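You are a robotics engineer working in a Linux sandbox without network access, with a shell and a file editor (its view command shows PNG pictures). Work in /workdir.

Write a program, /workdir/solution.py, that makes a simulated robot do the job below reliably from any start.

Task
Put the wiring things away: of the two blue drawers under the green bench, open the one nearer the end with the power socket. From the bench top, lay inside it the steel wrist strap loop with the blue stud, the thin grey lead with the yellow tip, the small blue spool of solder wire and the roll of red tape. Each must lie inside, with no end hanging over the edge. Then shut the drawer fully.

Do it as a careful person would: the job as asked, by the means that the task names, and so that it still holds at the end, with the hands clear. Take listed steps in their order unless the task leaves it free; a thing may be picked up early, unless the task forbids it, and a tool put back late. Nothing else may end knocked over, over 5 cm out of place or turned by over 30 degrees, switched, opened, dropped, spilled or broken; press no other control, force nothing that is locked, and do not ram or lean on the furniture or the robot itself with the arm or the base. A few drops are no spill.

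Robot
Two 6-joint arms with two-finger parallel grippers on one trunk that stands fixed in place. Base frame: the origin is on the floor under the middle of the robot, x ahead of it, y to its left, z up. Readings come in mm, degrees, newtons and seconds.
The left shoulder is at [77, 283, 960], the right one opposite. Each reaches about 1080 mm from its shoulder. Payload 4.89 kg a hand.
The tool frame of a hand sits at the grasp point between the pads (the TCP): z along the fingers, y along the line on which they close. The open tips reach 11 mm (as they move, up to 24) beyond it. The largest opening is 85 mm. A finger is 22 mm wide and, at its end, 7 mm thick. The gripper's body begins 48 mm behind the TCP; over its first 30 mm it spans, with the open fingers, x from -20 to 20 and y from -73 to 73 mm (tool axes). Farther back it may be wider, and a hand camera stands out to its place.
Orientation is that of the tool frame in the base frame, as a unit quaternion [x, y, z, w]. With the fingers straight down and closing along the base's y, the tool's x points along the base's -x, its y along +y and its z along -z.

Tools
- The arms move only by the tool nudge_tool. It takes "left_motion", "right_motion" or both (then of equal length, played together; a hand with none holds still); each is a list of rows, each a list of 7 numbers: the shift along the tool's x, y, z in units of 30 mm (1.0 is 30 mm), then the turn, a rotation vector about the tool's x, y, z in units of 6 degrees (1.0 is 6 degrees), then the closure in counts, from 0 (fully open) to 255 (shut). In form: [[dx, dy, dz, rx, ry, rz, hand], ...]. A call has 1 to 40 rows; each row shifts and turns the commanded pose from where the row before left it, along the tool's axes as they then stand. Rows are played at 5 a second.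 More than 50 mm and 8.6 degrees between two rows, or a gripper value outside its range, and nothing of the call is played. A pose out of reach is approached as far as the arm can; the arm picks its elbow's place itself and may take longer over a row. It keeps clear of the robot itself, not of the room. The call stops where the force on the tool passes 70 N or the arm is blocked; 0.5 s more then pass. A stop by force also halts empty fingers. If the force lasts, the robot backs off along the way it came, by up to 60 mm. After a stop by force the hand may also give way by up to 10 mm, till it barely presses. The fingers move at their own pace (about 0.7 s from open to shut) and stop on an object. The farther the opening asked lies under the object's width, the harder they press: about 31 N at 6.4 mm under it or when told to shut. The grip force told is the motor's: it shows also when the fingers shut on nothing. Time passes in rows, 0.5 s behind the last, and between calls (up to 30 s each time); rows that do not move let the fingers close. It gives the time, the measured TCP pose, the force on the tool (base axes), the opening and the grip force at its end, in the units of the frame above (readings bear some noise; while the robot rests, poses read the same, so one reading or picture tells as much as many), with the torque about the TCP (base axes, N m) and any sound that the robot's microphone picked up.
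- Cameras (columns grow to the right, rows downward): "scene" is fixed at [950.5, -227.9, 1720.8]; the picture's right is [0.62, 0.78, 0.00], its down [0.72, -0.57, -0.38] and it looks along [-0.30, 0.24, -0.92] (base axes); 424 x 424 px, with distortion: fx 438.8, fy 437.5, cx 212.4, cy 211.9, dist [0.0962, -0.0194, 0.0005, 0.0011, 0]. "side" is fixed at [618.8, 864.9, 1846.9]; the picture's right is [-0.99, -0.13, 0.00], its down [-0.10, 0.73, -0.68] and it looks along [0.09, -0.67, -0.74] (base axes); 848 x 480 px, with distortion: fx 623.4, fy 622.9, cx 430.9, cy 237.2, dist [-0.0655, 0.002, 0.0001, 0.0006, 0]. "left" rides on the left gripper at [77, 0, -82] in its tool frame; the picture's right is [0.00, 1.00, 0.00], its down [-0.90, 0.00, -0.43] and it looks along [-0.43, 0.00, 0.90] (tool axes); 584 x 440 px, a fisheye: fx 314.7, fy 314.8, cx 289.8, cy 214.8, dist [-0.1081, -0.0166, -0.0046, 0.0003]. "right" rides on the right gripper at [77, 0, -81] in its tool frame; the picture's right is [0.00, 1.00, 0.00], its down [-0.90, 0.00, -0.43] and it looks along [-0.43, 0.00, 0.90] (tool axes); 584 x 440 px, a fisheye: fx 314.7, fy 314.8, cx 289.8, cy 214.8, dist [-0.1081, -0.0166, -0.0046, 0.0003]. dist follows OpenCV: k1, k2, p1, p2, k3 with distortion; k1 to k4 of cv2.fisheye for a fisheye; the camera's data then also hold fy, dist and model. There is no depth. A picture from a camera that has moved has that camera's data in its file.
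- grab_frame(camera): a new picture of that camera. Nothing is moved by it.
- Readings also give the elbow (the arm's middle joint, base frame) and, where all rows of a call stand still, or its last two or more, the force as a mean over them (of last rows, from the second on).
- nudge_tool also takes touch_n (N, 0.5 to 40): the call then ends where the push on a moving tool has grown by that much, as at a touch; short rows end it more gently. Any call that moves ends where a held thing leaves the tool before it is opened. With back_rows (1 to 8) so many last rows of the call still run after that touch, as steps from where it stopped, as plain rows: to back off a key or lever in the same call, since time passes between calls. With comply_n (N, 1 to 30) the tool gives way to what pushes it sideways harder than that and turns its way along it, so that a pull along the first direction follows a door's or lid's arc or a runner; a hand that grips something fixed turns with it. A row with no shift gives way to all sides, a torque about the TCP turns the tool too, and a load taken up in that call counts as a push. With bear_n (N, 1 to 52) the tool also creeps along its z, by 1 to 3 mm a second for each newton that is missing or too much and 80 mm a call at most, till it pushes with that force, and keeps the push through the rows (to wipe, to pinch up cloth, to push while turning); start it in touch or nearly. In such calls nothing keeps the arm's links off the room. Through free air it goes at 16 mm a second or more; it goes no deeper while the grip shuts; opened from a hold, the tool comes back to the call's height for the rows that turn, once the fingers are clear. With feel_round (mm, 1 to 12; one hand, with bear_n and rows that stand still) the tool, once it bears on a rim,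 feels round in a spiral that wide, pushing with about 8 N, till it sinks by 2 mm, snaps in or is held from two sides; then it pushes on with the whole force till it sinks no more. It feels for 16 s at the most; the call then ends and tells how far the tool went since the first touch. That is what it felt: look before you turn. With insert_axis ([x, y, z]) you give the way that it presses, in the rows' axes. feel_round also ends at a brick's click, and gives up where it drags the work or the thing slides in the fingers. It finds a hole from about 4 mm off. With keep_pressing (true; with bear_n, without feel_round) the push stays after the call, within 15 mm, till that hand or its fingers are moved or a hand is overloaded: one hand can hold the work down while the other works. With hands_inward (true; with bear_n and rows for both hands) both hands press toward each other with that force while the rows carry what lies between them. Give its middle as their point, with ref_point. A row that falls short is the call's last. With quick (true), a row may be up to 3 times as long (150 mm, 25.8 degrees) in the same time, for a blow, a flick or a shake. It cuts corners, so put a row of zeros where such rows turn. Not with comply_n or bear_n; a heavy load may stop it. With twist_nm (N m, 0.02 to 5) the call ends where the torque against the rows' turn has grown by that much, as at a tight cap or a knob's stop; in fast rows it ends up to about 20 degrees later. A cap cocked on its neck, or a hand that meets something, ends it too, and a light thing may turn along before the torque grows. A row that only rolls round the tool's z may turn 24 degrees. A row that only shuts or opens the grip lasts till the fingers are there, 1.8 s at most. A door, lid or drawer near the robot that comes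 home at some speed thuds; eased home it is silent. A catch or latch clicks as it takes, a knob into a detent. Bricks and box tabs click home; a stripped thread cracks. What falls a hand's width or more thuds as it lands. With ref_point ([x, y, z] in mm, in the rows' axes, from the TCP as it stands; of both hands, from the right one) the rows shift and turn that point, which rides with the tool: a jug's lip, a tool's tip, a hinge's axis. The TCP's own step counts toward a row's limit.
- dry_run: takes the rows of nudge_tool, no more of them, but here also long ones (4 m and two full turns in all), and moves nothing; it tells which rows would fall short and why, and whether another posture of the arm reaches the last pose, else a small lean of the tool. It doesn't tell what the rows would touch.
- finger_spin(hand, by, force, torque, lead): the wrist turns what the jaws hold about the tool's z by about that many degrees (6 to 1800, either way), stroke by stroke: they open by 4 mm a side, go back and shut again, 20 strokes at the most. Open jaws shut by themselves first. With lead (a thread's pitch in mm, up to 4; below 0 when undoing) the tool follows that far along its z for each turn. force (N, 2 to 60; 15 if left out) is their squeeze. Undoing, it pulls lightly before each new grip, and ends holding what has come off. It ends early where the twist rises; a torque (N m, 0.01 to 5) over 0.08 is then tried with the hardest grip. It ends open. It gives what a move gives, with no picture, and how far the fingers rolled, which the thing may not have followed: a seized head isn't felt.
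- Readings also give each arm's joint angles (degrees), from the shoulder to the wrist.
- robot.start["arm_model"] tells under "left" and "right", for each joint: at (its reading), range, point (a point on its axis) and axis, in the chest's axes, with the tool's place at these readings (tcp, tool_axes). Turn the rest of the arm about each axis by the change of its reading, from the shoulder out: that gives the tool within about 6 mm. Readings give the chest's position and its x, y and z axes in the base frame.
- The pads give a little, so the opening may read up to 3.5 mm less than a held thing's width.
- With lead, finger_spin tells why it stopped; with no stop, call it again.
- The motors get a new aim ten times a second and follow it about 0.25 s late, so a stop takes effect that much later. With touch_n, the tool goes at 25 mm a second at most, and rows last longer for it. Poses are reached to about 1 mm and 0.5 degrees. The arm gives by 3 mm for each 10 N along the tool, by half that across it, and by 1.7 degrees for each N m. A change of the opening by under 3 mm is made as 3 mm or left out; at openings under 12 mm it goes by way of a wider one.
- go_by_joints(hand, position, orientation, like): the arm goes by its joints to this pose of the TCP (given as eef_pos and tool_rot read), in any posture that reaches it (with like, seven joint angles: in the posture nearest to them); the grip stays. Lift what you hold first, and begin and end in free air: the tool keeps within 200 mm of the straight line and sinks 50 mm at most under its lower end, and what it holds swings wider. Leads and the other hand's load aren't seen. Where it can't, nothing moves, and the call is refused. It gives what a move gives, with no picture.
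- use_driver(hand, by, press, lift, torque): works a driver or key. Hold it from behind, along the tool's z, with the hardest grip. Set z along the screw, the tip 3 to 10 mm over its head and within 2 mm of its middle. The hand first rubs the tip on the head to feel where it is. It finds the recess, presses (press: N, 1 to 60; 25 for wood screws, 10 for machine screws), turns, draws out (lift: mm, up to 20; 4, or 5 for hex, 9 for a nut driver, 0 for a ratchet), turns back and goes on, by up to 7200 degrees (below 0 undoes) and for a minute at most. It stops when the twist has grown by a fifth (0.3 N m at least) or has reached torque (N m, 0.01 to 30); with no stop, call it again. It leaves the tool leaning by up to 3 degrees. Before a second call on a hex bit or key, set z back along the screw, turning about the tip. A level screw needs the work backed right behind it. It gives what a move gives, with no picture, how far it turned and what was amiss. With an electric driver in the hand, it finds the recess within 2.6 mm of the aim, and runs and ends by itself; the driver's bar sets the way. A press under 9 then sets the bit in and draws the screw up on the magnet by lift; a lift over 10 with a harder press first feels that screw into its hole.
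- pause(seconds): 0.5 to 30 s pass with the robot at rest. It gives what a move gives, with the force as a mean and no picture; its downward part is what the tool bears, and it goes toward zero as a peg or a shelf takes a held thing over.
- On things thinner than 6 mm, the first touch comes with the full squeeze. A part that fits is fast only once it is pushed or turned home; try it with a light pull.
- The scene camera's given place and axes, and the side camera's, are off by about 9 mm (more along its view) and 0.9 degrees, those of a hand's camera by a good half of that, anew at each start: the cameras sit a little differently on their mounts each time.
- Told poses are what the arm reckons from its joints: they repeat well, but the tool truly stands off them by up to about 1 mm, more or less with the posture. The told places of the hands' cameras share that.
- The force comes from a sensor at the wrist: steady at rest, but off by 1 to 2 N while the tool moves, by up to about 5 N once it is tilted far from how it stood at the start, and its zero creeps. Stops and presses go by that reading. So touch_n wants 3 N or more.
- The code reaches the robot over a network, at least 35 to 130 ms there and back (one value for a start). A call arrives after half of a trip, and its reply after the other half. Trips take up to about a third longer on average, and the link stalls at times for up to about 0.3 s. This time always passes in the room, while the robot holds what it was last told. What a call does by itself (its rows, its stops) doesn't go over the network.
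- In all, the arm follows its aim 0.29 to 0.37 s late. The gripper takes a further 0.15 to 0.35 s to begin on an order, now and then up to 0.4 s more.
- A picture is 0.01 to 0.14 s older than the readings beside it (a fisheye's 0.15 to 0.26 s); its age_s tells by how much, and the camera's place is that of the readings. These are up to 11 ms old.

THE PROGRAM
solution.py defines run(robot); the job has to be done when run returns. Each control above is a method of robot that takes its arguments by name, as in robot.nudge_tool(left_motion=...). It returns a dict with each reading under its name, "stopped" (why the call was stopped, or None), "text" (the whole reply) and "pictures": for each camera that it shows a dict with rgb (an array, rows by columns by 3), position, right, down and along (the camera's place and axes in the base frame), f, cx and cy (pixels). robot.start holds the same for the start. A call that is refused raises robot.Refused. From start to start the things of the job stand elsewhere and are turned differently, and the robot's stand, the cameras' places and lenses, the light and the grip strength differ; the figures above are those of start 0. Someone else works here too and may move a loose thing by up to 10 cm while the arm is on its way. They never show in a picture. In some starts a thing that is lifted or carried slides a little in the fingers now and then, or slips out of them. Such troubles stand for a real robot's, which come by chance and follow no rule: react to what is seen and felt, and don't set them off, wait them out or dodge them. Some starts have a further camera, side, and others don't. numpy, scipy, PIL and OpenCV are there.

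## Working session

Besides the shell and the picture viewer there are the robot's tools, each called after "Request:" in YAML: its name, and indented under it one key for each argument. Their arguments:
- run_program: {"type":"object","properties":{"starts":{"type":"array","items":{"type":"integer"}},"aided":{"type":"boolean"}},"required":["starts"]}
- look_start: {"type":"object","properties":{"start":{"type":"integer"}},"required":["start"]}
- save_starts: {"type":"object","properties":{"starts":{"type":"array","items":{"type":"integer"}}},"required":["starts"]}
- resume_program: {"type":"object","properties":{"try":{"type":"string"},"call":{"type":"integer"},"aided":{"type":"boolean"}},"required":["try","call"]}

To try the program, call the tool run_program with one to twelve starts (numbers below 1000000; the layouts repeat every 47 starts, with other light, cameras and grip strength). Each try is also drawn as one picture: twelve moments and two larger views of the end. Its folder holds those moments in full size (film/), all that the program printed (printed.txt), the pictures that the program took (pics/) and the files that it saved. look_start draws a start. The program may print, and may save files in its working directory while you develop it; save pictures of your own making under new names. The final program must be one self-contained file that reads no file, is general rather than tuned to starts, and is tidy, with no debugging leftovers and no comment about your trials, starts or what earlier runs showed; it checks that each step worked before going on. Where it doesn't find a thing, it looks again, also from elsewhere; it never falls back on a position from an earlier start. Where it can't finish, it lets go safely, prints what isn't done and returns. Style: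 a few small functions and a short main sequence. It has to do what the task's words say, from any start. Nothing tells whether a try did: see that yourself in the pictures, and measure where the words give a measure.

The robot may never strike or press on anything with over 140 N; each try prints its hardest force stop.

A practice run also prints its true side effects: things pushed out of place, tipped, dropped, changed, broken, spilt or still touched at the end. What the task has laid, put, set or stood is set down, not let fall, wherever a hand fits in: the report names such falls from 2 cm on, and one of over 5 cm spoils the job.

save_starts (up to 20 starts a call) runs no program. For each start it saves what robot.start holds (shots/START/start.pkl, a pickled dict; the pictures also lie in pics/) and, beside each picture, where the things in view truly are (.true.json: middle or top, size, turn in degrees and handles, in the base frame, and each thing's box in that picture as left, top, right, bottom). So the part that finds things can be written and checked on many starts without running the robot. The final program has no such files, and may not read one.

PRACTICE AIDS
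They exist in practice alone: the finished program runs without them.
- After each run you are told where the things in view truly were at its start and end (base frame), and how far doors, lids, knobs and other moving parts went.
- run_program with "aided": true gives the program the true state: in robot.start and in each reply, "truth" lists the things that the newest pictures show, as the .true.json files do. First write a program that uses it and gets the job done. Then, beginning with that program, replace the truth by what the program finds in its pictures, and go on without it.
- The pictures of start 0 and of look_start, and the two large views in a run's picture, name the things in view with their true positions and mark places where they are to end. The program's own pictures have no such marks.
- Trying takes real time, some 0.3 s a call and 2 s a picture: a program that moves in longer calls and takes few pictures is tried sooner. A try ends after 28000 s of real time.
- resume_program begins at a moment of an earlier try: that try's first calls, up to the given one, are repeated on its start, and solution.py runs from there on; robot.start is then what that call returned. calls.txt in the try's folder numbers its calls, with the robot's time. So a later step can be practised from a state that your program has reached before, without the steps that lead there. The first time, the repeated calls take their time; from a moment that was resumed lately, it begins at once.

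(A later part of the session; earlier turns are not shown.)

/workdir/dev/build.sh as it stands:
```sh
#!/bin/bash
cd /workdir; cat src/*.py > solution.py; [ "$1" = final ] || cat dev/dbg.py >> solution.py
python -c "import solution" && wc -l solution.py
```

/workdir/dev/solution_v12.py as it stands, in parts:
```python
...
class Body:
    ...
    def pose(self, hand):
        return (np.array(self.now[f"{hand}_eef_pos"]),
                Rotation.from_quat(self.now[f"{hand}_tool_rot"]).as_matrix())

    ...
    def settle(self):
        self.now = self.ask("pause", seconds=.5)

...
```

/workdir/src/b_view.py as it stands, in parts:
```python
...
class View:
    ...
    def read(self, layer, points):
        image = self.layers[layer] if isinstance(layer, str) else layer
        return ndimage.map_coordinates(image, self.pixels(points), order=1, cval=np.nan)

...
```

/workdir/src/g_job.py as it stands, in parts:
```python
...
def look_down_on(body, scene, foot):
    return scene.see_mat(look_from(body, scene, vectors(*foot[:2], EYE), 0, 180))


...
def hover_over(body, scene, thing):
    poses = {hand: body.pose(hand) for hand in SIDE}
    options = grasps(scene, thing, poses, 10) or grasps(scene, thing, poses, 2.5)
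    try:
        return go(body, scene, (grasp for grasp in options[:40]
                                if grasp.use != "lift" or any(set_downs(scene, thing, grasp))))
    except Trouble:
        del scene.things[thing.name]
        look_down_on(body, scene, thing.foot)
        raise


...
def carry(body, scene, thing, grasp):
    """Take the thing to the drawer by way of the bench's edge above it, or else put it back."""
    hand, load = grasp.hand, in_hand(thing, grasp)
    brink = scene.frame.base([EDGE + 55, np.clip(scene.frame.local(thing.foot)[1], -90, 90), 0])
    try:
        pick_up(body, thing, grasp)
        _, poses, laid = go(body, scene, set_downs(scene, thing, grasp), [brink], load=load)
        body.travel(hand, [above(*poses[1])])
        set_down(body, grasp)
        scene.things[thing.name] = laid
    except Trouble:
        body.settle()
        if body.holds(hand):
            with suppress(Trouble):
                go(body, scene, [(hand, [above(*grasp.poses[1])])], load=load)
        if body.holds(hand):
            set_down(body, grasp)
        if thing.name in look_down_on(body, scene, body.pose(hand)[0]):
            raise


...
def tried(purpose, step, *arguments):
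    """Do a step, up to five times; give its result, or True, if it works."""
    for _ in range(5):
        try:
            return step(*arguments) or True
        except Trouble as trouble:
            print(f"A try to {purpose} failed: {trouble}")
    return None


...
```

```bash
cd /workdir/runs && ls 025_start74248/pics | tail -8; python - <<'E'
import glob
for d in sorted(glob.glob('02[35]_*')):
    c=[l.split() for l in open(d+'/calls.txt') if l.strip()]
    hits=[(a[0],a[1]) for a,b in zip(c,c[1:]) if a[3]=='pause' and b[3]!='grab_frame']
    n=open(d+'/printed.txt').read().count('A try to')
    print(d,'troubles in carry:',hits,'printed:',n)
E
cd /workdir && cat > solution.py <<'E'
def run(robot):
    print(robot.start["text"][:1500])
E
```

```text
181_left.json
181_left.png
186_right.json
186_right.png
200_right.json
200_right.png
204_right.json
204_right.png
023_start159176 troubles in carry: [('92', '159.8')] printed: 1
023_start340563 troubles in carry: [] printed: 0
023_start384452 troubles in carry: [] printed: 0
023_start415002 troubles in carry: [('105', '189.8'), ('122', '225.6')] printed: 2
023_start51631 troubles in carry: [] printed: 0
023_start562913 troubles in carry: [('100', '186.7')] printed: 1
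023_start612097 troubles in carry: [] printed: 0
023_start683554 troubles in carry: [] printed: 5
023_start76954 troubles in carry: [('141', '281.4')] printed: 1
023_start862168 troubles in carry: [] printed: 0
023_start994908 troubles in carry: [] printed: 0
023_start99702 troubles in carry: [] printed: 0
025_start226127 troubles in carry: [('120', '231.9')] printed: 1
025_start253353 troubles in carry: [] printed: 0
025_start40317 troubles in carry: [('85', '155.0')] printed: 1
025_start439485 troubles in carry: [] printed: 0
025_start455710 troubles in carry: [] printed: 0
025_start533084 troubles in carry: [('141', '267.0'), ('158', '305.3')] printed: 2
025_start578814 troubles in carry: [] printed: 0
025_start61816 troubles in carry: [] printed: 0
025_start74248 troubles in carry: [('144', '288.9'), ('162', '335.1')] printed: 1
025_start91122 troubles in carry: [] printed: 0
025_start954893 troubles in carry: [] printed: 0
025_start96119 troubles in carry: [('107', '194.3')] printed: 1
```

Request:
resume_program:
  try: "025_start74248"
  call: 161

```text
start 74248: the program ran to its end; ended at 334 s after 0 calls; force stops 0; side effects: none; picture: runs/026_start74248/film.png
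truly, at the start (base frame, mm): links drawer middle [778.0, 96.0, 633.0], slid to 0.0 (shut 0.0, open 363.0); steel wrist band middle [975.0, -156.0, 808.0], turned -57.0 degrees; crimped lead middle [622.0, -48.0, 804.0], turned 85.0 degrees; solder wire spool middle [856.0, -37.0, 818.0], turned -176.0 degrees; insulating tape middle [728.0, 217.0, 809.0], turned -116.0 degrees; battery link middle [652.0, 437.0, 809.0], turned -88.0 degrees; battery link middle [687.0, 432.0, 809.0], turned -83.0 degrees; links tray middle [704.0, 441.0, 820.0], turned -86.0 degrees; battery link middle [722.0, 436.0, 809.0], turned -84.0 degrees; heat gun switch middle [867.0, 210.0, 977.0], slid to 0.0 (shut 0.0, open 14.0); battery link middle [756.0, 445.0, 809.0], turned -87.0 degrees; heat gun middle [895.0, 148.0, 885.0], turned -66.0 degrees
truly, at the end (base frame, mm): links drawer middle [441.0, 71.0, 633.0], slid to 338.3 (shut 0.0, open 363.0); steel wrist band middle [440.0, 210.0, 613.0], turned 30.0 degrees; links drawer compartment top [484.0, 74.0, 605.0], turned -86.0 degrees; crimped lead middle [396.0, -14.0, 609.0], turned -116.0 degrees; solder wire spool middle [440.0, -25.0, 623.0], turned -142.0 degrees; insulating tape middle [540.0, 98.0, 623.0], turned -35.0 degrees; battery link middle [401.0, 127.0, 610.0], turned -84.0 degrees; battery link middle [446.0, 91.0, 610.0], turned -84.0 degrees; battery link middle [365.0, 52.0, 610.0], turned -89.0 degrees; battery link middle [533.0, 64.0, 610.0], turned -83.0 degrees; battery link middle [491.0, 38.0, 610.0], turned -82.0 degrees; battery link middle [323.0, 44.0, 610.0], turned -89.0 degrees; battery link middle [583.0, 61.0, 610.0], turned -86.0 degrees; battery link middle [618.0, 36.0, 610.0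], turned -89.0 degrees; battery link middle [652.0, 437.0, 809.0], turned -88.0 degrees; battery link middle [687.0, 432.0, 809.0], turned -83.0 degrees
truly, parts that move: links drawer slides from 0 (shut) to 363 (open) mm: 0 at the start, 0 to 338.3 on the way, 338.3 at the end; heat gun switch slides from 0 (shut) to 14 (open) mm: 0 at the start, 0 to 0 on the way, 0 at the end; continuity tester power switch turns from 0 (shut) to 90 (open) degrees: 0 at the start, 0 to 0 on the way, 0 at the end; continuity tester lid turns from 0 (shut) to 85 (open) degrees: -0 at the start, -0 to -0 on the way, -0 at the end; continuity tester start button slides from 0 (shut) to 4 (open) mm: -0 at the start, -0 to -0 on the way, -0 at the end
time: 334.0
left_eef_pos: [349.6, 680.0, 1090.5]
left_tool_rot: [0.243, 0.97, 0.0, -0.001]
left_ft_force: [-0.3, 0.1, -0.3]
left_ft_torque: [-0.02, -0.03, -0.02]
left_width: 85.1
left_grip_force: 0.0
left_joint angles: [-62.0, -17.1, 0.0, 112.0, 94.9, 90.1, -90.1]
left_elbow: [7.2, 305.9, 1366.2]
right_eef_pos: [440.0, 173.1, 865.7]
right_tool_rot: [0.934, -0.358, 0.001, -0.002]
right_ft_force: [-0.1, 0.1, 0.5]
right_ft_torque: [0.0, -0.02, 0.02]
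right_width: 0.0
right_grip_force: 19.6
right_joint angles: [46.4, 36.1, 0.0, 83.9, 120.3, 90.0, -91.7]
right_elbow: [228.0, -234.0, 1303.0]
right joints allow a turn about the tool's z of: [260.0, -80.0]
chest position: [0.0, -0.2, 959.9]
chest axes: [[1.0, 0.0, 0.0], [0.0, 1.0, 0.0001], [0.0, -0.0001, 1.0]]
heard: thud
stopped in row 40 (right hand): the held thing left the tool; the commanded pose is now the measured one
```

```bash
cd /workdir && cp dev/solution_v12.py solution.py && cmp solution.py runs/025_start74248/solution.py && echo restored
```

```text
restored
```

```bash
cd /workdir && python - <<'E'
import glob,random,re
p='src/g_job.py'
for p in glob.glob('src/*.py'):
    s=open(p).read()
    old='''        if thing.name in look_down_on(body, scene, body.pose(hand)[0]):
            raise
'''
    if old in s:
        s=s.replace(old,old+'''        print(f"The {thing.name} was lost on the way and is not seen on the mat: {trouble}")\n''')
        o2='''    except Trouble:
        body.settle()
'''
        assert s.count(o2)==1
        s=s.replace(o2,'''    except Trouble as trouble:
        body.settle()
''')
        open(p,'w').write(s); print('edited',p)
used={int(re.search(r'start(\d+)',d).group(1)) for d in glob.glob('runs/*start*')}|{int(d.split('/')[-1]) for d in glob.glob('shots/*') if d.split('/')[-1].isdigit()}
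out=[];lay=set()
while len(out)<12:
    n=random.randrange(1000000)
    if n not in used and n%47 not in lay: out.append(n);lay.add(n%47)
print(out)
E
dev/build.sh final; awk 'length>100' solution.py; diff solution.py dev/solution_v12.py; cp solution.py dev/solution_v13.py
```

```text
edited src/g_job.py
[692231, 354327, 550426, 104947, 597492, 428854, 657073, 376448, 159535, 445480, 545459, 899567]
970 solution.py
924c924
<     except Trouble as trouble:
---
>     except Trouble:
933d932
<         print(f"The {thing.name} was lost on the way and is not seen on the mat: {trouble}")
```

Request:
run_program:
  starts: [692231,354327,550426,104947,597492,428854,657073,376448,159535,445480,545459,899567]

```text
start 692231: the program ran to its end; ended at 399 s after 208 calls; force stops 0; side effects: none; picture: runs/027_start692231/film.png
truly, at the start (base frame, mm): links drawer middle [828.0, 251.0, 633.0], slid to 0.0 (shut 0.0, open 363.0); steel wrist band middle [1014.0, -4.0, 808.0], turned -142.0 degrees; crimped lead middle [738.0, -110.0, 804.0], turned -44.0 degrees; solder wire spool middle [895.0, 50.0, 818.0], turned -52.0 degrees; insulating tape middle [691.0, 81.0, 809.0], turned -118.0 degrees; heat gun switch middle [921.0, 362.0, 977.0], slid to 0.0 (shut 0.0, open 14.0); battery link middle [715.0, 597.0, 809.0], turned -90.0 degrees; battery link middle [750.0, 591.0, 809.0], turned -85.0 degrees; heat gun middle [947.0, 298.0, 885.0], turned -68.0 degrees; links tray middle [767.0, 599.0, 820.0], turned -88.0 degrees; battery link middle [785.0, 593.0, 809.0], turned -86.0 degrees; battery link middle [820.0, 600.0, 809.0], turned -89.0 degrees; battery link middle [751.0, 234.0, 610.0], turned -91.0 degrees
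truly, at the end (base frame, mm): links drawer middle [828.0, 251.0, 633.0], slid to 0.0 (shut 0.0, open 363.0); steel wrist band middle [729.0, 364.0, 613.0], turned -17.0 degrees; crimped lead middle [774.0, 150.0, 609.0], turned 77.0 degrees; solder wire spool middle [842.0, 391.0, 623.0], turned 108.0 degrees; insulating tape middle [824.0, 144.0, 614.0], turned -161.0 degrees
truly, parts that move: links drawer slides from 0 (shut) to 363 (open) mm: 0 at the start, 0 to 336.1 on the way, 0 at the end; heat gun switch slides from 0 (shut) to 14 (open) mm: 0 at the start, 0 to 0 on the way, 0 at the end; continuity tester power switch turns from 0 (shut) to 90 (open) degrees: 0 at the start, 0 to 0 on the way, 0 at the end; continuity tester lid turns from 0 (shut) to 85 (open) degrees: -0 at the start, -0 to -0 on the way, -0 at the end; continuity tester start button slides from 0 (shut) to 4 (open) mm: -0 at the start, -0 to -0 on the way, -0 at the end
A try to put away the solder spool failed: the fingers do not hold it
A try to put away the solder spool failed: the left hand did not arrive: stopped in row 8 (left hand): the held thing left the tool; the commanded pose is now the measured one
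All four lie in the shut drawer.

start 354327: the program ran to its end; ended at 374 s after 192 calls; force stops 0; side effects: none; picture: runs/027_start354327/film.png
truly, at the start (base frame, mm): links drawer middle [782.0, -496.0, 633.0], slid to 0.0 (shut 0.0, open 363.0); steel wrist band middle [802.0, -724.0, 808.0], turned -177.0 degrees; crimped lead middle [372.0, -784.0, 804.0], turned -50.0 degrees; solder wire spool middle [754.0, -812.0, 818.0], turned 119.0 degrees; insulating tape middle [742.0, -475.0, 809.0], turned -152.0 degrees; heat gun switch middle [926.0, -481.0, 977.0], slid to 0.0 (shut 0.0, open 14.0); heat gun middle [901.0, -544.0, 885.0], turned -112.0 degrees; continuity tester power switch middle [770.0, -881.0, 846.0], turned to 0.0 degrees (shut 0.0, open 90.0); loose-sleeved battery link middle [516.0, -929.0, 805.0], turned -132.0 degrees
truly, at the end (base frame, mm): links drawer middle [782.0, -496.0, 633.0], slid to -0.0 (shut 0.0, open 363.0); steel wrist band middle [887.0, -402.0, 613.0], turned 97.0 degrees; crimped lead middle [691.0, -521.0, 609.0], turned -162.0 degrees; solder wire spool middle [762.0, -651.0, 623.0], turned 47.0 degrees; insulating tape middle [708.0, -566.0, 614.0], turned 154.0 degrees; loose-sleeved battery link middle [516.0, -929.0, 805.0], turned -132.0 degrees
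truly, parts that move: links drawer slides from 0 (shut) to 363 (open) mm: 0 at the start, 0 to 338.7 on the way, -0 at the end; heat gun switch slides from 0 (shut) to 14 (open) mm: 0 at the start, 0 to 0 on the way, 0 at the end; continuity tester power switch turns from 0 (shut) to 90 (open) degrees: 0 at the start, 0 to 0 on the way, 0 at the end; continuity tester lid turns from 0 (shut) to 85 (open) degrees: -0 at the start, -0 to -0 on the way, -0 at the end; continuity tester start button slides from 0 (shut) to 4 (open) mm: -0 at the start, -0 to -0 on the way, -0 at the end
A try to put away the wrist strap failed: the fingers do not hold it
All four lie in the shut drawer.

start 550426: the program ran to its end; ended at 365 s after 195 calls; force stops 0; side effects: none; picture: runs/027_start550426/film.png
truly, at the start (base frame, mm): links drawer middle [864.0, 116.0, 633.0], slid to 0.0 (shut 0.0, open 363.0); steel wrist band middle [814.0, 74.0, 808.0], turned -53.0 degrees; crimped lead middle [678.0, -336.0, 804.0], turned 84.0 degrees; solder wire spool middle [856.0, -294.0, 818.0], turned -123.0 degrees; insulating tape middle [740.0, -75.0, 809.0], turned -167.0 degrees; battery link middle [782.0, 470.0, 809.0], turned -95.0 degrees
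truly, at the end (base frame, mm): links drawer middle [864.0, 116.0, 633.0], slid to 0.0 (shut 0.0, open 363.0); steel wrist band middle [915.0, 210.0, 613.0], turned -114.0 degrees; crimped lead middle [858.0, 29.0, 609.0], turned -48.0 degrees; solder wire spool middle [783.0, 229.0, 623.0], turned -135.0 degrees; insulating tape middle [835.0, -25.0, 614.0], turned -78.0 degrees
truly, parts that move: links drawer slides from 0 (shut) to 363 (open) mm: 0 at the start, 0 to 337 on the way, 0 at the end; heat gun switch slides from 0 (shut) to 14 (open) mm: 0 at the start, 0 to 0 on the way, 0 at the end; continuity tester power switch turns from 0 (shut) to 90 (open) degrees: 0 at the start, 0 to 0 on the way, 0 at the end; continuity tester lid turns from 0 (shut) to 85 (open) degrees: -0 at the start, -0 to -0 on the way, -0 at the end; continuity tester start button slides from 0 (shut) to 4 (open) mm: -0 at the start, -0 to -0 on the way, -0 at the end
A try to put away the solder spool failed: the right hand did not arrive: stopped in row 9 (right hand): the held thing left the tool; the commanded pose is now the measured one
All four lie in the shut drawer.

start 104947: the program ran to its end; ended at 393 s after 203 calls; force stops 0; side effects: none; picture: runs/027_start104947/film.png
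truly, at the start (base frame, mm): links drawer middle [894.0, 143.0, 633.0], slid to 0.0 (shut 0.0, open 363.0); steel wrist band middle [747.0, -136.0, 808.0], turned 9.0 degrees; crimped lead middle [880.0, -95.0, 804.0], turned 73.0 degrees; solder wire spool middle [1016.0, -143.0, 818.0], turned 120.0 degrees; insulating tape middle [761.0, 200.0, 809.0], turned 140.0 degrees; battery link middle [815.0, 498.0, 809.0], turned -96.0 degrees
truly, at the end (base frame, mm): links drawer middle [894.0, 143.0, 633.0], slid to 0.0 (shut 0.0, open 363.0); steel wrist band middle [811.0, 261.0, 613.0], turned -60.0 degrees; crimped lead middle [846.0, 76.0, 609.0], turned 56.0 degrees; solder wire spool middle [879.0, 43.0, 623.0], turned -27.0 degrees; insulating tape middle [948.0, 244.0, 614.0], turned -164.0 degrees
truly, parts that move: links drawer slides from 0 (shut) to 363 (open) mm: 0 at the start, 0 to 338.8 on the way, 0 at the end; heat gun switch slides from 0 (shut) to 14 (open) mm: 0 at the start, 0 to 0 on the way, 0 at the end; continuity tester power switch turns from 0 (shut) to 90 (open) degrees: 0 at the start, 0 to 0 on the way, 0 at the end; continuity tester lid turns from 0 (shut) to 85 (open) degrees: -0 at the start, -0 to -0 on the way, -0 at the end; continuity tester start button slides from 0 (shut) to 4 (open) mm: -0 at the start, -0 to -0 on the way, -0 at the end
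A try to put away the solder spool failed: the right hand did not arrive: stopped in row 8 (right hand): the held thing left the tool; the commanded pose is now the measured one
A try to put away the solder spool failed: the right hand did not arrive: stopped in row 23 (right hand): the held thing left the tool; the commanded pose is now the measured one
All four lie in the shut drawer.

start 597492: the program ran to its end; ended at 313 s after 172 calls; force stops 0; side effects: none; picture: runs/027_start597492/film.png
truly, at the start (base frame, mm): links drawer middle [956.0, -493.0, 633.0], slid to 0.0 (shut 0.0, open 363.0); steel wrist band middle [666.0, -653.0, 808.0], turned -36.0 degrees; crimped lead middle [840.0, -720.0, 804.0], turned -162.0 degrees; solder wire spool middle [902.0, -932.0, 818.0], turned 20.0 degrees; insulating tape middle [706.0, -557.0, 809.0], turned -169.0 degrees
truly, at the end (base frame, mm): links drawer middle [956.0, -493.0, 633.0], slid to 0.0 (shut 0.0, open 363.0); steel wrist band middle [1054.0, -401.0, 615.0], turned -124.0 degrees; crimped lead middle [863.0, -530.0, 609.0], turned 52.0 degrees; solder wire spool middle [872.0, -608.0, 623.0], turned -40.0 degrees; insulating tape middle [951.0, -352.0, 614.0], turned -39.0 degrees
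truly, parts that move: links drawer slides from 0 (shut) to 363 (open) mm: 0 at the start, 0 to 340.8 on the way, 0 at the end; heat gun switch slides from 0 (shut) to 14 (open) mm: 0 at the start, 0 to 0 on the way, 0 at the end; continuity tester power switch turns from 0 (shut) to 90 (open) degrees: 0 at the start, 0 to 0 on the way, 0 at the end; continuity tester lid turns from 0 (shut) to 85 (open) degrees: -0 at the start, -0 to -0 on the way, -0 at the end; continuity tester start button slides from 0 (shut) to 4 (open) mm: -0 at the start, -0 to -0 on the way, -0 at the end
All four lie in the shut drawer.

start 428854: the program ran to its end; ended at 376 s after 208 calls; force stops 0; side effects: none; picture: runs/027_start428854/film.png
truly, at the start (base frame, mm): links drawer middle [850.0, 124.0, 633.0], slid to 0.0 (shut 0.0, open 363.0); steel wrist band middle [695.0, 74.0, 808.0], turned 140.0 degrees; crimped lead middle [833.0, -262.0, 804.0], turned -136.0 degrees; solder wire spool middle [990.0, -214.0, 818.0], turned -145.0 degrees; insulating tape middle [738.0, -85.0, 809.0], turned 154.0 degrees; loose-sleeved battery link middle [925.0, -379.0, 805.0], turned -92.0 degrees
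truly, at the end (base frame, mm): links drawer middle [850.0, 124.0, 633.0], slid to -0.0 (shut 0.0, open 363.0); steel wrist band middle [764.0, 233.0, 613.0], turned -38.0 degrees; crimped lead middle [890.0, 217.0, 609.0], turned -61.0 degrees; solder wire spool middle [808.0, 54.0, 623.0], turned 33.0 degrees; insulating tape middle [851.0, -10.0, 614.0], turned -117.0 degrees
truly, parts that move: links drawer slides from 0 (shut) to 363 (open) mm: 0 at the start, 0 to 339.8 on the way, -0 at the end; heat gun switch slides from 0 (shut) to 14 (open) mm: 0 at the start, 0 to 0 on the way, 0 at the end; continuity tester power switch turns from 0 (shut) to 90 (open) degrees: 0 at the start, 0 to 0 on the way, 0 at the end; continuity tester lid turns from 0 (shut) to 85 (open) degrees: -0 at the start, -0 to -0 on the way, -0 at the end; continuity tester start button slides from 0 (shut) to 4 (open) mm: -0 at the start, -0 to -0 on the way, -0 at the end
A try to put away the lead failed: the fingers do not hold it
All four lie in the shut drawer.

start 657073: the program ran to its end; ended at 410 s after 205 calls; force stops 0; side effects: none; picture: runs/027_start657073/film.png
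truly, at the start (base frame, mm): links drawer middle [896.0, 88.0, 633.0], slid to 0.0 (shut 0.0, open 363.0); steel wrist band middle [742.0, -43.0, 808.0], turned -104.0 degrees; crimped lead middle [849.0, -254.0, 804.0], turned 59.0 degrees; solder wire spool middle [740.0, -175.0, 818.0], turned -37.0 degrees; insulating tape middle [848.0, 186.0, 809.0], turned 176.0 degrees; battery link middle [825.0, 445.0, 809.0], turned -97.0 degrees; battery link middle [859.0, 435.0, 809.0], turned -92.0 degrees; links tray middle [877.0, 441.0, 820.0], turned -95.0 degrees; battery link middle [894.0, 433.0, 809.0], turned -93.0 degrees; heat gun switch middle [1002.0, 187.0, 977.0], slid to 0.0 (shut 0.0, open 14.0); battery link middle [930.0, 436.0, 809.0], turned -96.0 degrees; loose-sleeved battery link middle [945.0, -418.0, 805.0], turned -95.0 degrees; heat gun middle [1020.0, 121.0, 885.0], turned -75.0 degrees
truly, at the end (base frame, mm): links drawer middle [896.0, 88.0, 633.0], slid to -0.0 (shut 0.0, open 363.0); steel wrist band middle [816.0, 208.0, 613.0], turned -39.0 degrees; crimped lead middle [830.0, -8.0, 609.0], turned 71.0 degrees; solder wire spool middle [893.0, -13.0, 623.0], turned -6.0 degrees; insulating tape middle [927.0, 222.0, 614.0], turned -59.0 degrees
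truly, parts that move: links drawer slides from 0 (shut) to 363 (open) mm: 0 at the start, 0 to 337.7 on the way, -0 at the end; heat gun switch slides from 0 (shut) to 14 (open) mm: 0 at the start, 0 to 0 on the way, 0 at the end; continuity tester power switch turns from 0 (shut) to 90 (open) degrees: 0 at the start, 0 to 0 on the way, 0 at the end; continuity tester lid turns from 0 (shut) to 85 (open) degrees: -0 at the start, -0 to -0 on the way, -0 at the end; continuity tester start button slides from 0 (shut) to 4 (open) mm: -0 at the start, -0 to -0 on the way, -0 at the end
A try to put away the lead failed: the fingers do not hold it
A try to put away the solder spool failed: the fingers do not hold it
All four lie in the shut drawer.

start 376448: the program ran to its end; ended at 410 s after 214 calls; force stops 0; side effects: none; picture: runs/027_start376448/film.png
truly, at the start (base frame, mm): links drawer middle [621.0, -576.0, 633.0], slid to 0.0 (shut 0.0, open 363.0); steel wrist band middle [455.0, -605.0, 808.0], turned -163.0 degrees; crimped lead middle [316.0, -647.0, 804.0], turned -141.0 degrees; solder wire spool middle [693.0, -841.0, 818.0], turned -142.0 degrees; insulating tape middle [626.0, -364.0, 809.0], turned -57.0 degrees; heat gun switch middle [766.0, -582.0, 977.0], slid to 0.0 (shut 0.0, open 14.0); heat gun middle [732.0, -641.0, 885.0], turned -120.0 degrees
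truly, at the end (base frame, mm): links drawer middle [621.0, -576.0, 633.0], slid to -0.0 (shut 0.0, open 363.0); steel wrist band middle [645.0, -442.0, 613.0], turned -84.0 degrees; crimped lead middle [714.0, -541.0, 609.0], turned -110.0 degrees; solder wire spool middle [751.0, -564.0, 623.0], turned -83.0 degrees; insulating tape middle [639.0, -615.0, 623.0], turned -15.0 degrees; loose-sleeved battery link middle [297.0, -968.0, 805.0], turned -140.0 degrees; continuity tester power switch middle [555.0, -956.0, 846.0], turned to 0.0 degrees (shut 0.0, open 90.0); heat gun middle [732.0, -641.0, 885.0], turned -120.0 degrees; heat gun switch middle [766.0, -582.0, 977.0], slid to 0.0 (shut 0.0, open 14.0); continuity tester start button middle [475.0, -1032.0, 852.0], slid to -0.0 (shut 0.0, open 4.0); loose-sleeved battery link middle [342.0, -1021.0, 805.0], turned -140.0 degrees
truly, parts that move: links drawer slides from 0 (shut) to 363 (open) mm: 0 at the start, 0 to 338.1 on the way, -0 at the end; heat gun switch slides from 0 (shut) to 14 (open) mm: 0 at the start, 0 to 0 on the way, 0 at the end; continuity tester power switch turns from 0 (shut) to 90 (open) degrees: 0 at the start, 0 to 0 on the way, 0 at the end; continuity tester start button slides from 0 (shut) to 4 (open) mm: -0 at the start, -0 to -0 on the way, -0 at the end; continuity tester lid turns from 0 (shut) to 85 (open) degrees: -0 at the start, -0 to -0 on the way, -0 at the end
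A try to put away the wrist strap failed: the right hand did not arrive: stopped in row 7 (right hand): the held thing left the tool; the commanded pose is now the measured one
A try to put away the solder spool failed: no free way within reach
All four lie in the shut drawer.

start 159535: the program ran to its end; ended at 366 s after 182 calls; force stops 0; side effects: none; picture: runs/027_start159535/film.png
truly, at the start (base frame, mm): links drawer middle [813.0, 280.0, 633.0], slid to 0.0 (shut 0.0, open 363.0); steel wrist band middle [962.0, 145.0, 808.0], turned -179.0 degrees; crimped lead middle [643.0, -230.0, 804.0], turned 35.0 degrees; solder wire spool middle [711.0, -132.0, 818.0], turned -24.0 degrees; insulating tape middle [762.0, 258.0, 809.0], turned -11.0 degrees; heat gun switch middle [919.0, 379.0, 977.0], slid to 0.0 (shut 0.0, open 14.0); heat gun middle [937.0, 313.0, 885.0], turned -75.0 degrees; battery link middle [742.0, 637.0, 809.0], turned -97.0 degrees; battery link middle [777.0, 627.0, 809.0], turned -92.0 degrees; links tray middle [794.0, 633.0, 820.0], turned -95.0 degrees; battery link middle [811.0, 624.0, 809.0], turned -93.0 degrees; battery link middle [847.0, 628.0, 809.0], turned -96.0 degrees; loose-sleeved battery link middle [860.0, -226.0, 805.0], turned -95.0 degrees
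truly, at the end (base frame, mm): links drawer middle [813.0, 280.0, 633.0], slid to -0.0 (shut 0.0, open 363.0); steel wrist band middle [718.0, 392.0, 613.0], turned -63.0 degrees; crimped lead middle [833.0, 396.0, 609.0], turned 130.0 degrees; solder wire spool middle [771.0, 216.0, 623.0], turned 161.0 degrees; insulating tape middle [807.0, 143.0, 614.0], turned 73.0 degrees; mixing stick middle [621.0, -557.0, 803.0], turned -90.0 degrees
truly, parts that move: links drawer slides from 0 (shut) to 363 (open) mm: 0 at the start, 0 to 307.7 on the way, -0 at the end; heat gun switch slides from 0 (shut) to 14 (open) mm: 0 at the start, 0 to 0 on the way, 0 at the end; continuity tester power switch turns from 0 (shut) to 90 (open) degrees: 0 at the start, 0 to 0 on the way, 0 at the end; continuity tester lid turns from 0 (shut) to 85 (open) degrees: -0 at the start, -0 to -0 on the way, -0 at the end; continuity tester start button slides from 0 (shut) to 4 (open) mm: -0 at the start, -0 to -0 on the way, -0 at the end
All four lie in the shut drawer.

start 445480: the program ran to its end; ended at 384 s after 194 calls; force stops 0; side effects: none; picture: runs/027_start445480/film.png
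truly, at the start (base frame, mm): links drawer middle [876.0, 185.0, 633.0], slid to 0.0 (shut 0.0, open 363.0); steel wrist band middle [759.0, -139.0, 808.0], turned -129.0 degrees; crimped lead middle [979.0, -85.0, 804.0], turned 78.0 degrees; solder wire spool middle [900.0, -233.0, 818.0], turned 40.0 degrees; insulating tape middle [848.0, 134.0, 809.0], turned -176.0 degrees; heat gun switch middle [971.0, 295.0, 977.0], slid to 0.0 (shut 0.0, open 14.0); heat gun middle [996.0, 231.0, 885.0], turned -69.0 degrees; battery link middle [766.0, 532.0, 809.0], turned -90.0 degrees; battery link middle [801.0, 525.0, 809.0], turned -86.0 degrees; links tray middle [818.0, 533.0, 820.0], turned -89.0 degrees; battery link middle [836.0, 527.0, 809.0], turned -87.0 degrees; battery link middle [871.0, 534.0, 809.0], turned -90.0 degrees
truly, at the end (base frame, mm): links drawer middle [876.0, 185.0, 633.0], slid to -0.0 (shut 0.0, open 363.0); steel wrist band middle [776.0, 296.0, 613.0], turned 145.0 degrees; crimped lead middle [948.0, 276.0, 611.0], turned 167.0 degrees; solder wire spool middle [843.0, 111.0, 623.0], turned 30.0 degrees; insulating tape middle [893.0, 50.0, 614.0], turned -163.0 degrees
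truly, parts that move: links drawer slides from 0 (shut) to 363 (open) mm: 0 at the start, 0 to 339.4 on the way, -0 at the end; heat gun switch slides from 0 (shut) to 14 (open) mm: 0 at the start, 0 to 0 on the way, 0 at the end; continuity tester power switch turns from 0 (shut) to 90 (open) degrees: 0 at the start, 0 to 0 on the way, 0 at the end; continuity tester lid turns from 0 (shut) to 85 (open) degrees: -0 at the start, -0 to -0 on the way, -0 at the end; continuity tester start button slides from 0 (shut) to 4 (open) mm: -0 at the start, -0 to -0 on the way, -0 at the end
A try to put away the lead failed: the right hand did not arrive: stopped in row 26 (right hand): the held thing left the tool; the commanded pose is now the measured one
All four lie in the shut drawer.

start 545459: the program ran to its end; ended at 348 s after 185 calls; force stops 0; side effects: none; picture: runs/027_start545459/film.png
truly, at the start (base frame, mm): links drawer middle [893.0, 216.0, 633.0], slid to 0.0 (shut 0.0, open 363.0); steel wrist band middle [957.0, -94.0, 808.0], turned -146.0 degrees; crimped lead middle [1062.0, -70.0, 804.0], turned -74.0 degrees; solder wire spool middle [768.0, -68.0, 818.0], turned 76.0 degrees; insulating tape middle [817.0, 243.0, 809.0], turned 133.0 degrees; battery link middle [766.0, 557.0, 809.0], turned -88.0 degrees; battery link middle [802.0, 553.0, 809.0], turned -83.0 degrees; links tray middle [818.0, 562.0, 820.0], turned -86.0 degrees; battery link middle [837.0, 556.0, 809.0], turned -84.0 degrees; battery link middle [871.0, 565.0, 809.0], turned -87.0 degrees; heat gun switch middle [982.0, 331.0, 977.0], slid to 0.0 (shut 0.0, open 14.0); heat gun middle [1010.0, 268.0, 885.0], turned -66.0 degrees
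truly, at the end (base frame, mm): links drawer middle [893.0, 216.0, 633.0], slid to -0.0 (shut 0.0, open 363.0); steel wrist band middle [795.0, 339.0, 613.0], turned -52.0 degrees; crimped lead middle [920.0, 108.0, 609.0], turned 138.0 degrees; solder wire spool middle [935.0, 304.0, 623.0], turned 17.0 degrees; insulating tape middle [881.0, 68.0, 614.0], turned -123.0 degrees
truly, parts that move: links drawer slides from 0 (shut) to 363 (open) mm: 0 at the start, 0 to 339.9 on the way, -0 at the end; heat gun switch slides from 0 (shut) to 14 (open) mm: 0 at the start, 0 to 0 on the way, 0 at the end; continuity tester power switch turns from 0 (shut) to 90 (open) degrees: 0 at the start, 0 to 0 on the way, 0 at the end; continuity tester lid turns from 0 (shut) to 85 (open) degrees: -0 at the start, -0 to -0 on the way, -0 at the end; continuity tester start button slides from 0 (shut) to 4 (open) mm: -0 at the start, -0 to -0 on the way, -0 at the end
All four lie in the shut drawer.

start 899567: the program ran to its end; ended at 388 s after 194 calls; force stops 0; side effects: none; picture: runs/027_start899567/film.png
truly, at the start (base frame, mm): links drawer middle [873.0, 202.0, 633.0], slid to 0.0 (shut 0.0, open 363.0); steel wrist band middle [1036.0, -14.0, 808.0], turned -63.0 degrees; crimped lead middle [829.0, -57.0, 804.0], turned -72.0 degrees; solder wire spool middle [1045.0, 81.0, 818.0], turned -90.0 degrees; insulating tape middle [773.0, 350.0, 809.0], turned -33.0 degrees; battery link middle [770.0, 551.0, 809.0], turned -92.0 degrees; battery link middle [805.0, 544.0, 809.0], turned -87.0 degrees; links tray middle [822.0, 552.0, 820.0], turned -90.0 degrees; battery link middle [840.0, 545.0, 809.0], turned -88.0 degrees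; battery link middle [875.0, 551.0, 809.0], turned -91.0 degrees; heat gun switch middle [969.0, 310.0, 977.0], slid to 0.0 (shut 0.0, open 14.0)
truly, at the end (base frame, mm): links drawer middle [873.0, 202.0, 633.0], slid to -0.0 (shut 0.0, open 363.0); steel wrist band middle [782.0, 314.0, 613.0], turned 157.0 degrees; crimped lead middle [871.0, 119.0, 609.0], turned 135.0 degrees; solder wire spool middle [970.0, 70.0, 623.0], turned -150.0 degrees; insulating tape middle [885.0, 342.0, 614.0], turned -163.0 degrees
truly, parts that move: links drawer slides from 0 (shut) to 363 (open) mm: 0 at the start, 0 to 338.4 on the way, -0 at the end; heat gun switch slides from 0 (shut) to 14 (open) mm: 0 at the start, 0 to 0 on the way, 0 at the end; continuity tester power switch turns from 0 (shut) to 90 (open) degrees: 0 at the start, 0 to 0 on the way, 0 at the end; continuity tester lid turns from 0 (shut) to 85 (open) degrees: -0 at the start, -0 to -0 on the way, -0 at the end; continuity tester start button slides from 0 (shut) to 4 (open) mm: -0 at the start, -0 to -0 on the way, -0 at the end
A try to put away the wrist strap failed: the right hand did not arrive: stopped in row 8 (right hand): the held thing left the tool; the commanded pose is now the measured one
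All four lie in the shut drawer.
```

View /workdir/runs/027_start376448/film.png

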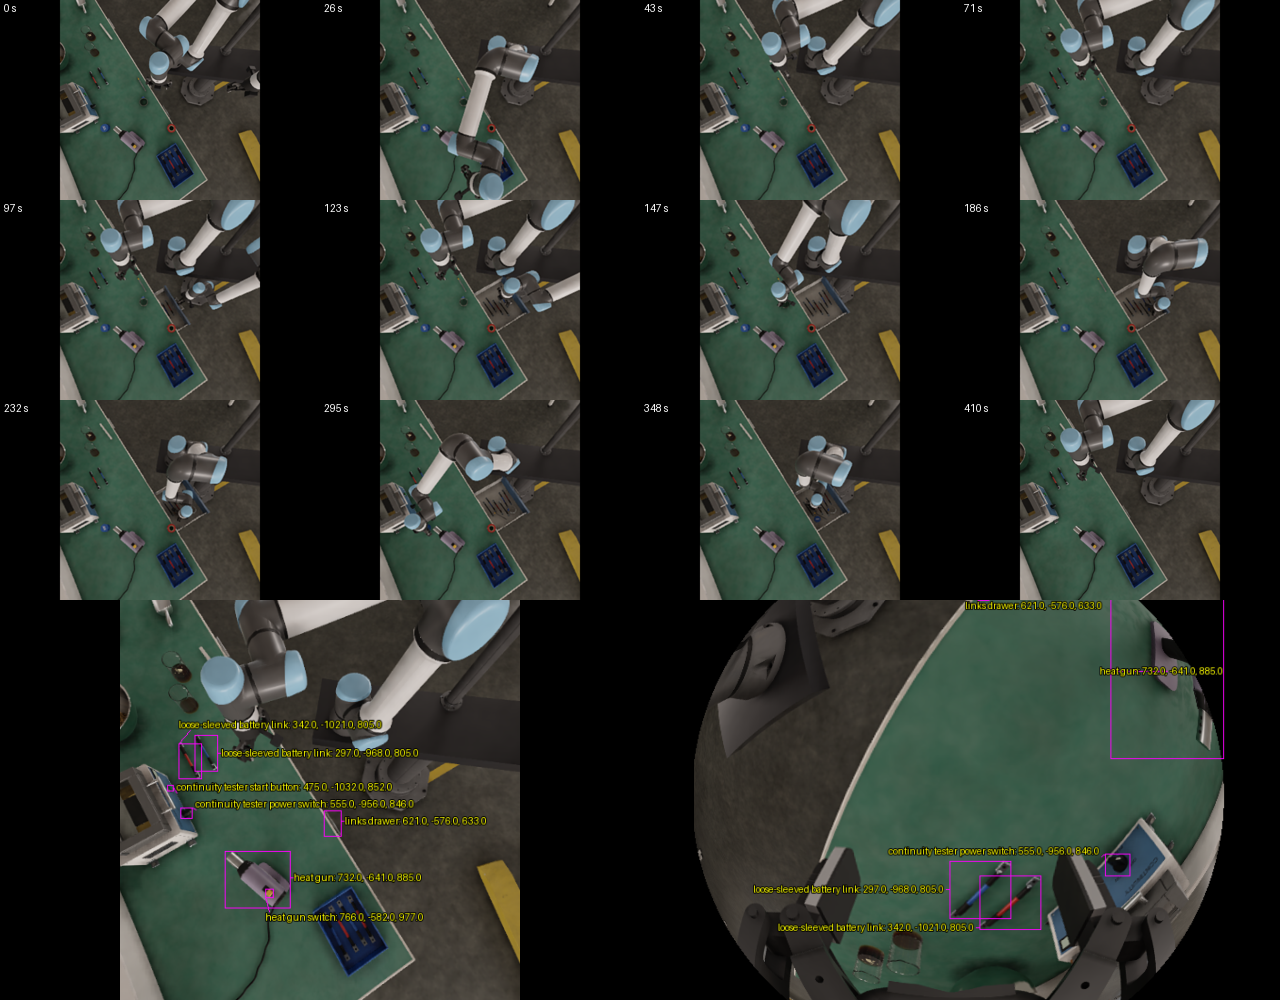

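```bash
cd /workdir/runs && python - <<'E'
import glob
for d in sorted(glob.glob('027_*')):
    c=[l.split() for l in open(d+'/calls.txt') if l.strip()]
    hits=[(a[0],a[1]) for a,b in zip(c,c[1:]) if a[3]=='pause' and b[3]!='grab_frame']
    t=open(d+'/printed.txt').read()
    print(d,'troubles in carry:',len(hits),'| slips',t.count('left the tool'),'not held',t.count('do not hold'),'no way',t.count('no free way'),'lost',t.count('was lost'))
E
f=$(ls 027_start376448/pics/*.png | tail -1); echo $f; cp $f /workdir/dev/last_inside.png
cd /workdir && cmp solution.py runs/027_start376448/solution.py && echo "solution.py is the tested one"; grep -n -E 'open\(|truth|pickle|imwrite|\.save|import (os|sys|json)' solution.py; grep -n 'print(' solution.py
```

```text
027_start104947 troubles in carry: 2 | slips 2 not held 0 no way 0 lost 0
027_start159535 troubles in carry: 0 | slips 0 not held 0 no way 0 lost 0
027_start354327 troubles in carry: 1 | slips 0 not held 1 no way 0 lost 0
027_start376448 troubles in carry: 2 | slips 1 not held 0 no way 1 lost 0
027_start428854 troubles in carry: 1 | slips 0 not held 1 no way 0 lost 0
027_start445480 troubles in carry: 1 | slips 1 not held 0 no way 0 lost 0
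027_start545459 troubles in carry: 0 | slips 0 not held 0 no way 0 lost 0
027_start550426 troubles in carry: 1 | slips 1 not held 0 no way 0 lost 0
027_start597492 troubles in carry: 0 | slips 0 not held 0 no way 0 lost 0
027_start657073 troubles in carry: 2 | slips 0 not held 2 no way 0 lost 0
027_start692231 troubles in carry: 2 | slips 1 not held 1 no way 0 lost 0
027_start899567 troubles in carry: 1 | slips 1 not held 0 no way 0 lost 0
027_start376448/pics/229_right.png
solution.py is the tested one
933:        print(f"The {thing.name} was lost on the way and is not seen on the mat: {trouble}")
952:            print(f"A try to {purpose} failed: {trouble}")
960:        print("Not done: the drawer was not found, and nothing is put away.")
970:    print(f"Not done: {'; '.join(undone)}." if undone else "All four lie in the shut drawer.")
```

View /workdir/dev/last_inside.png

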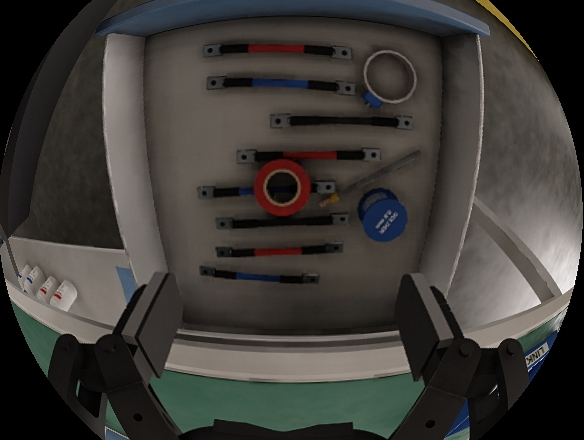

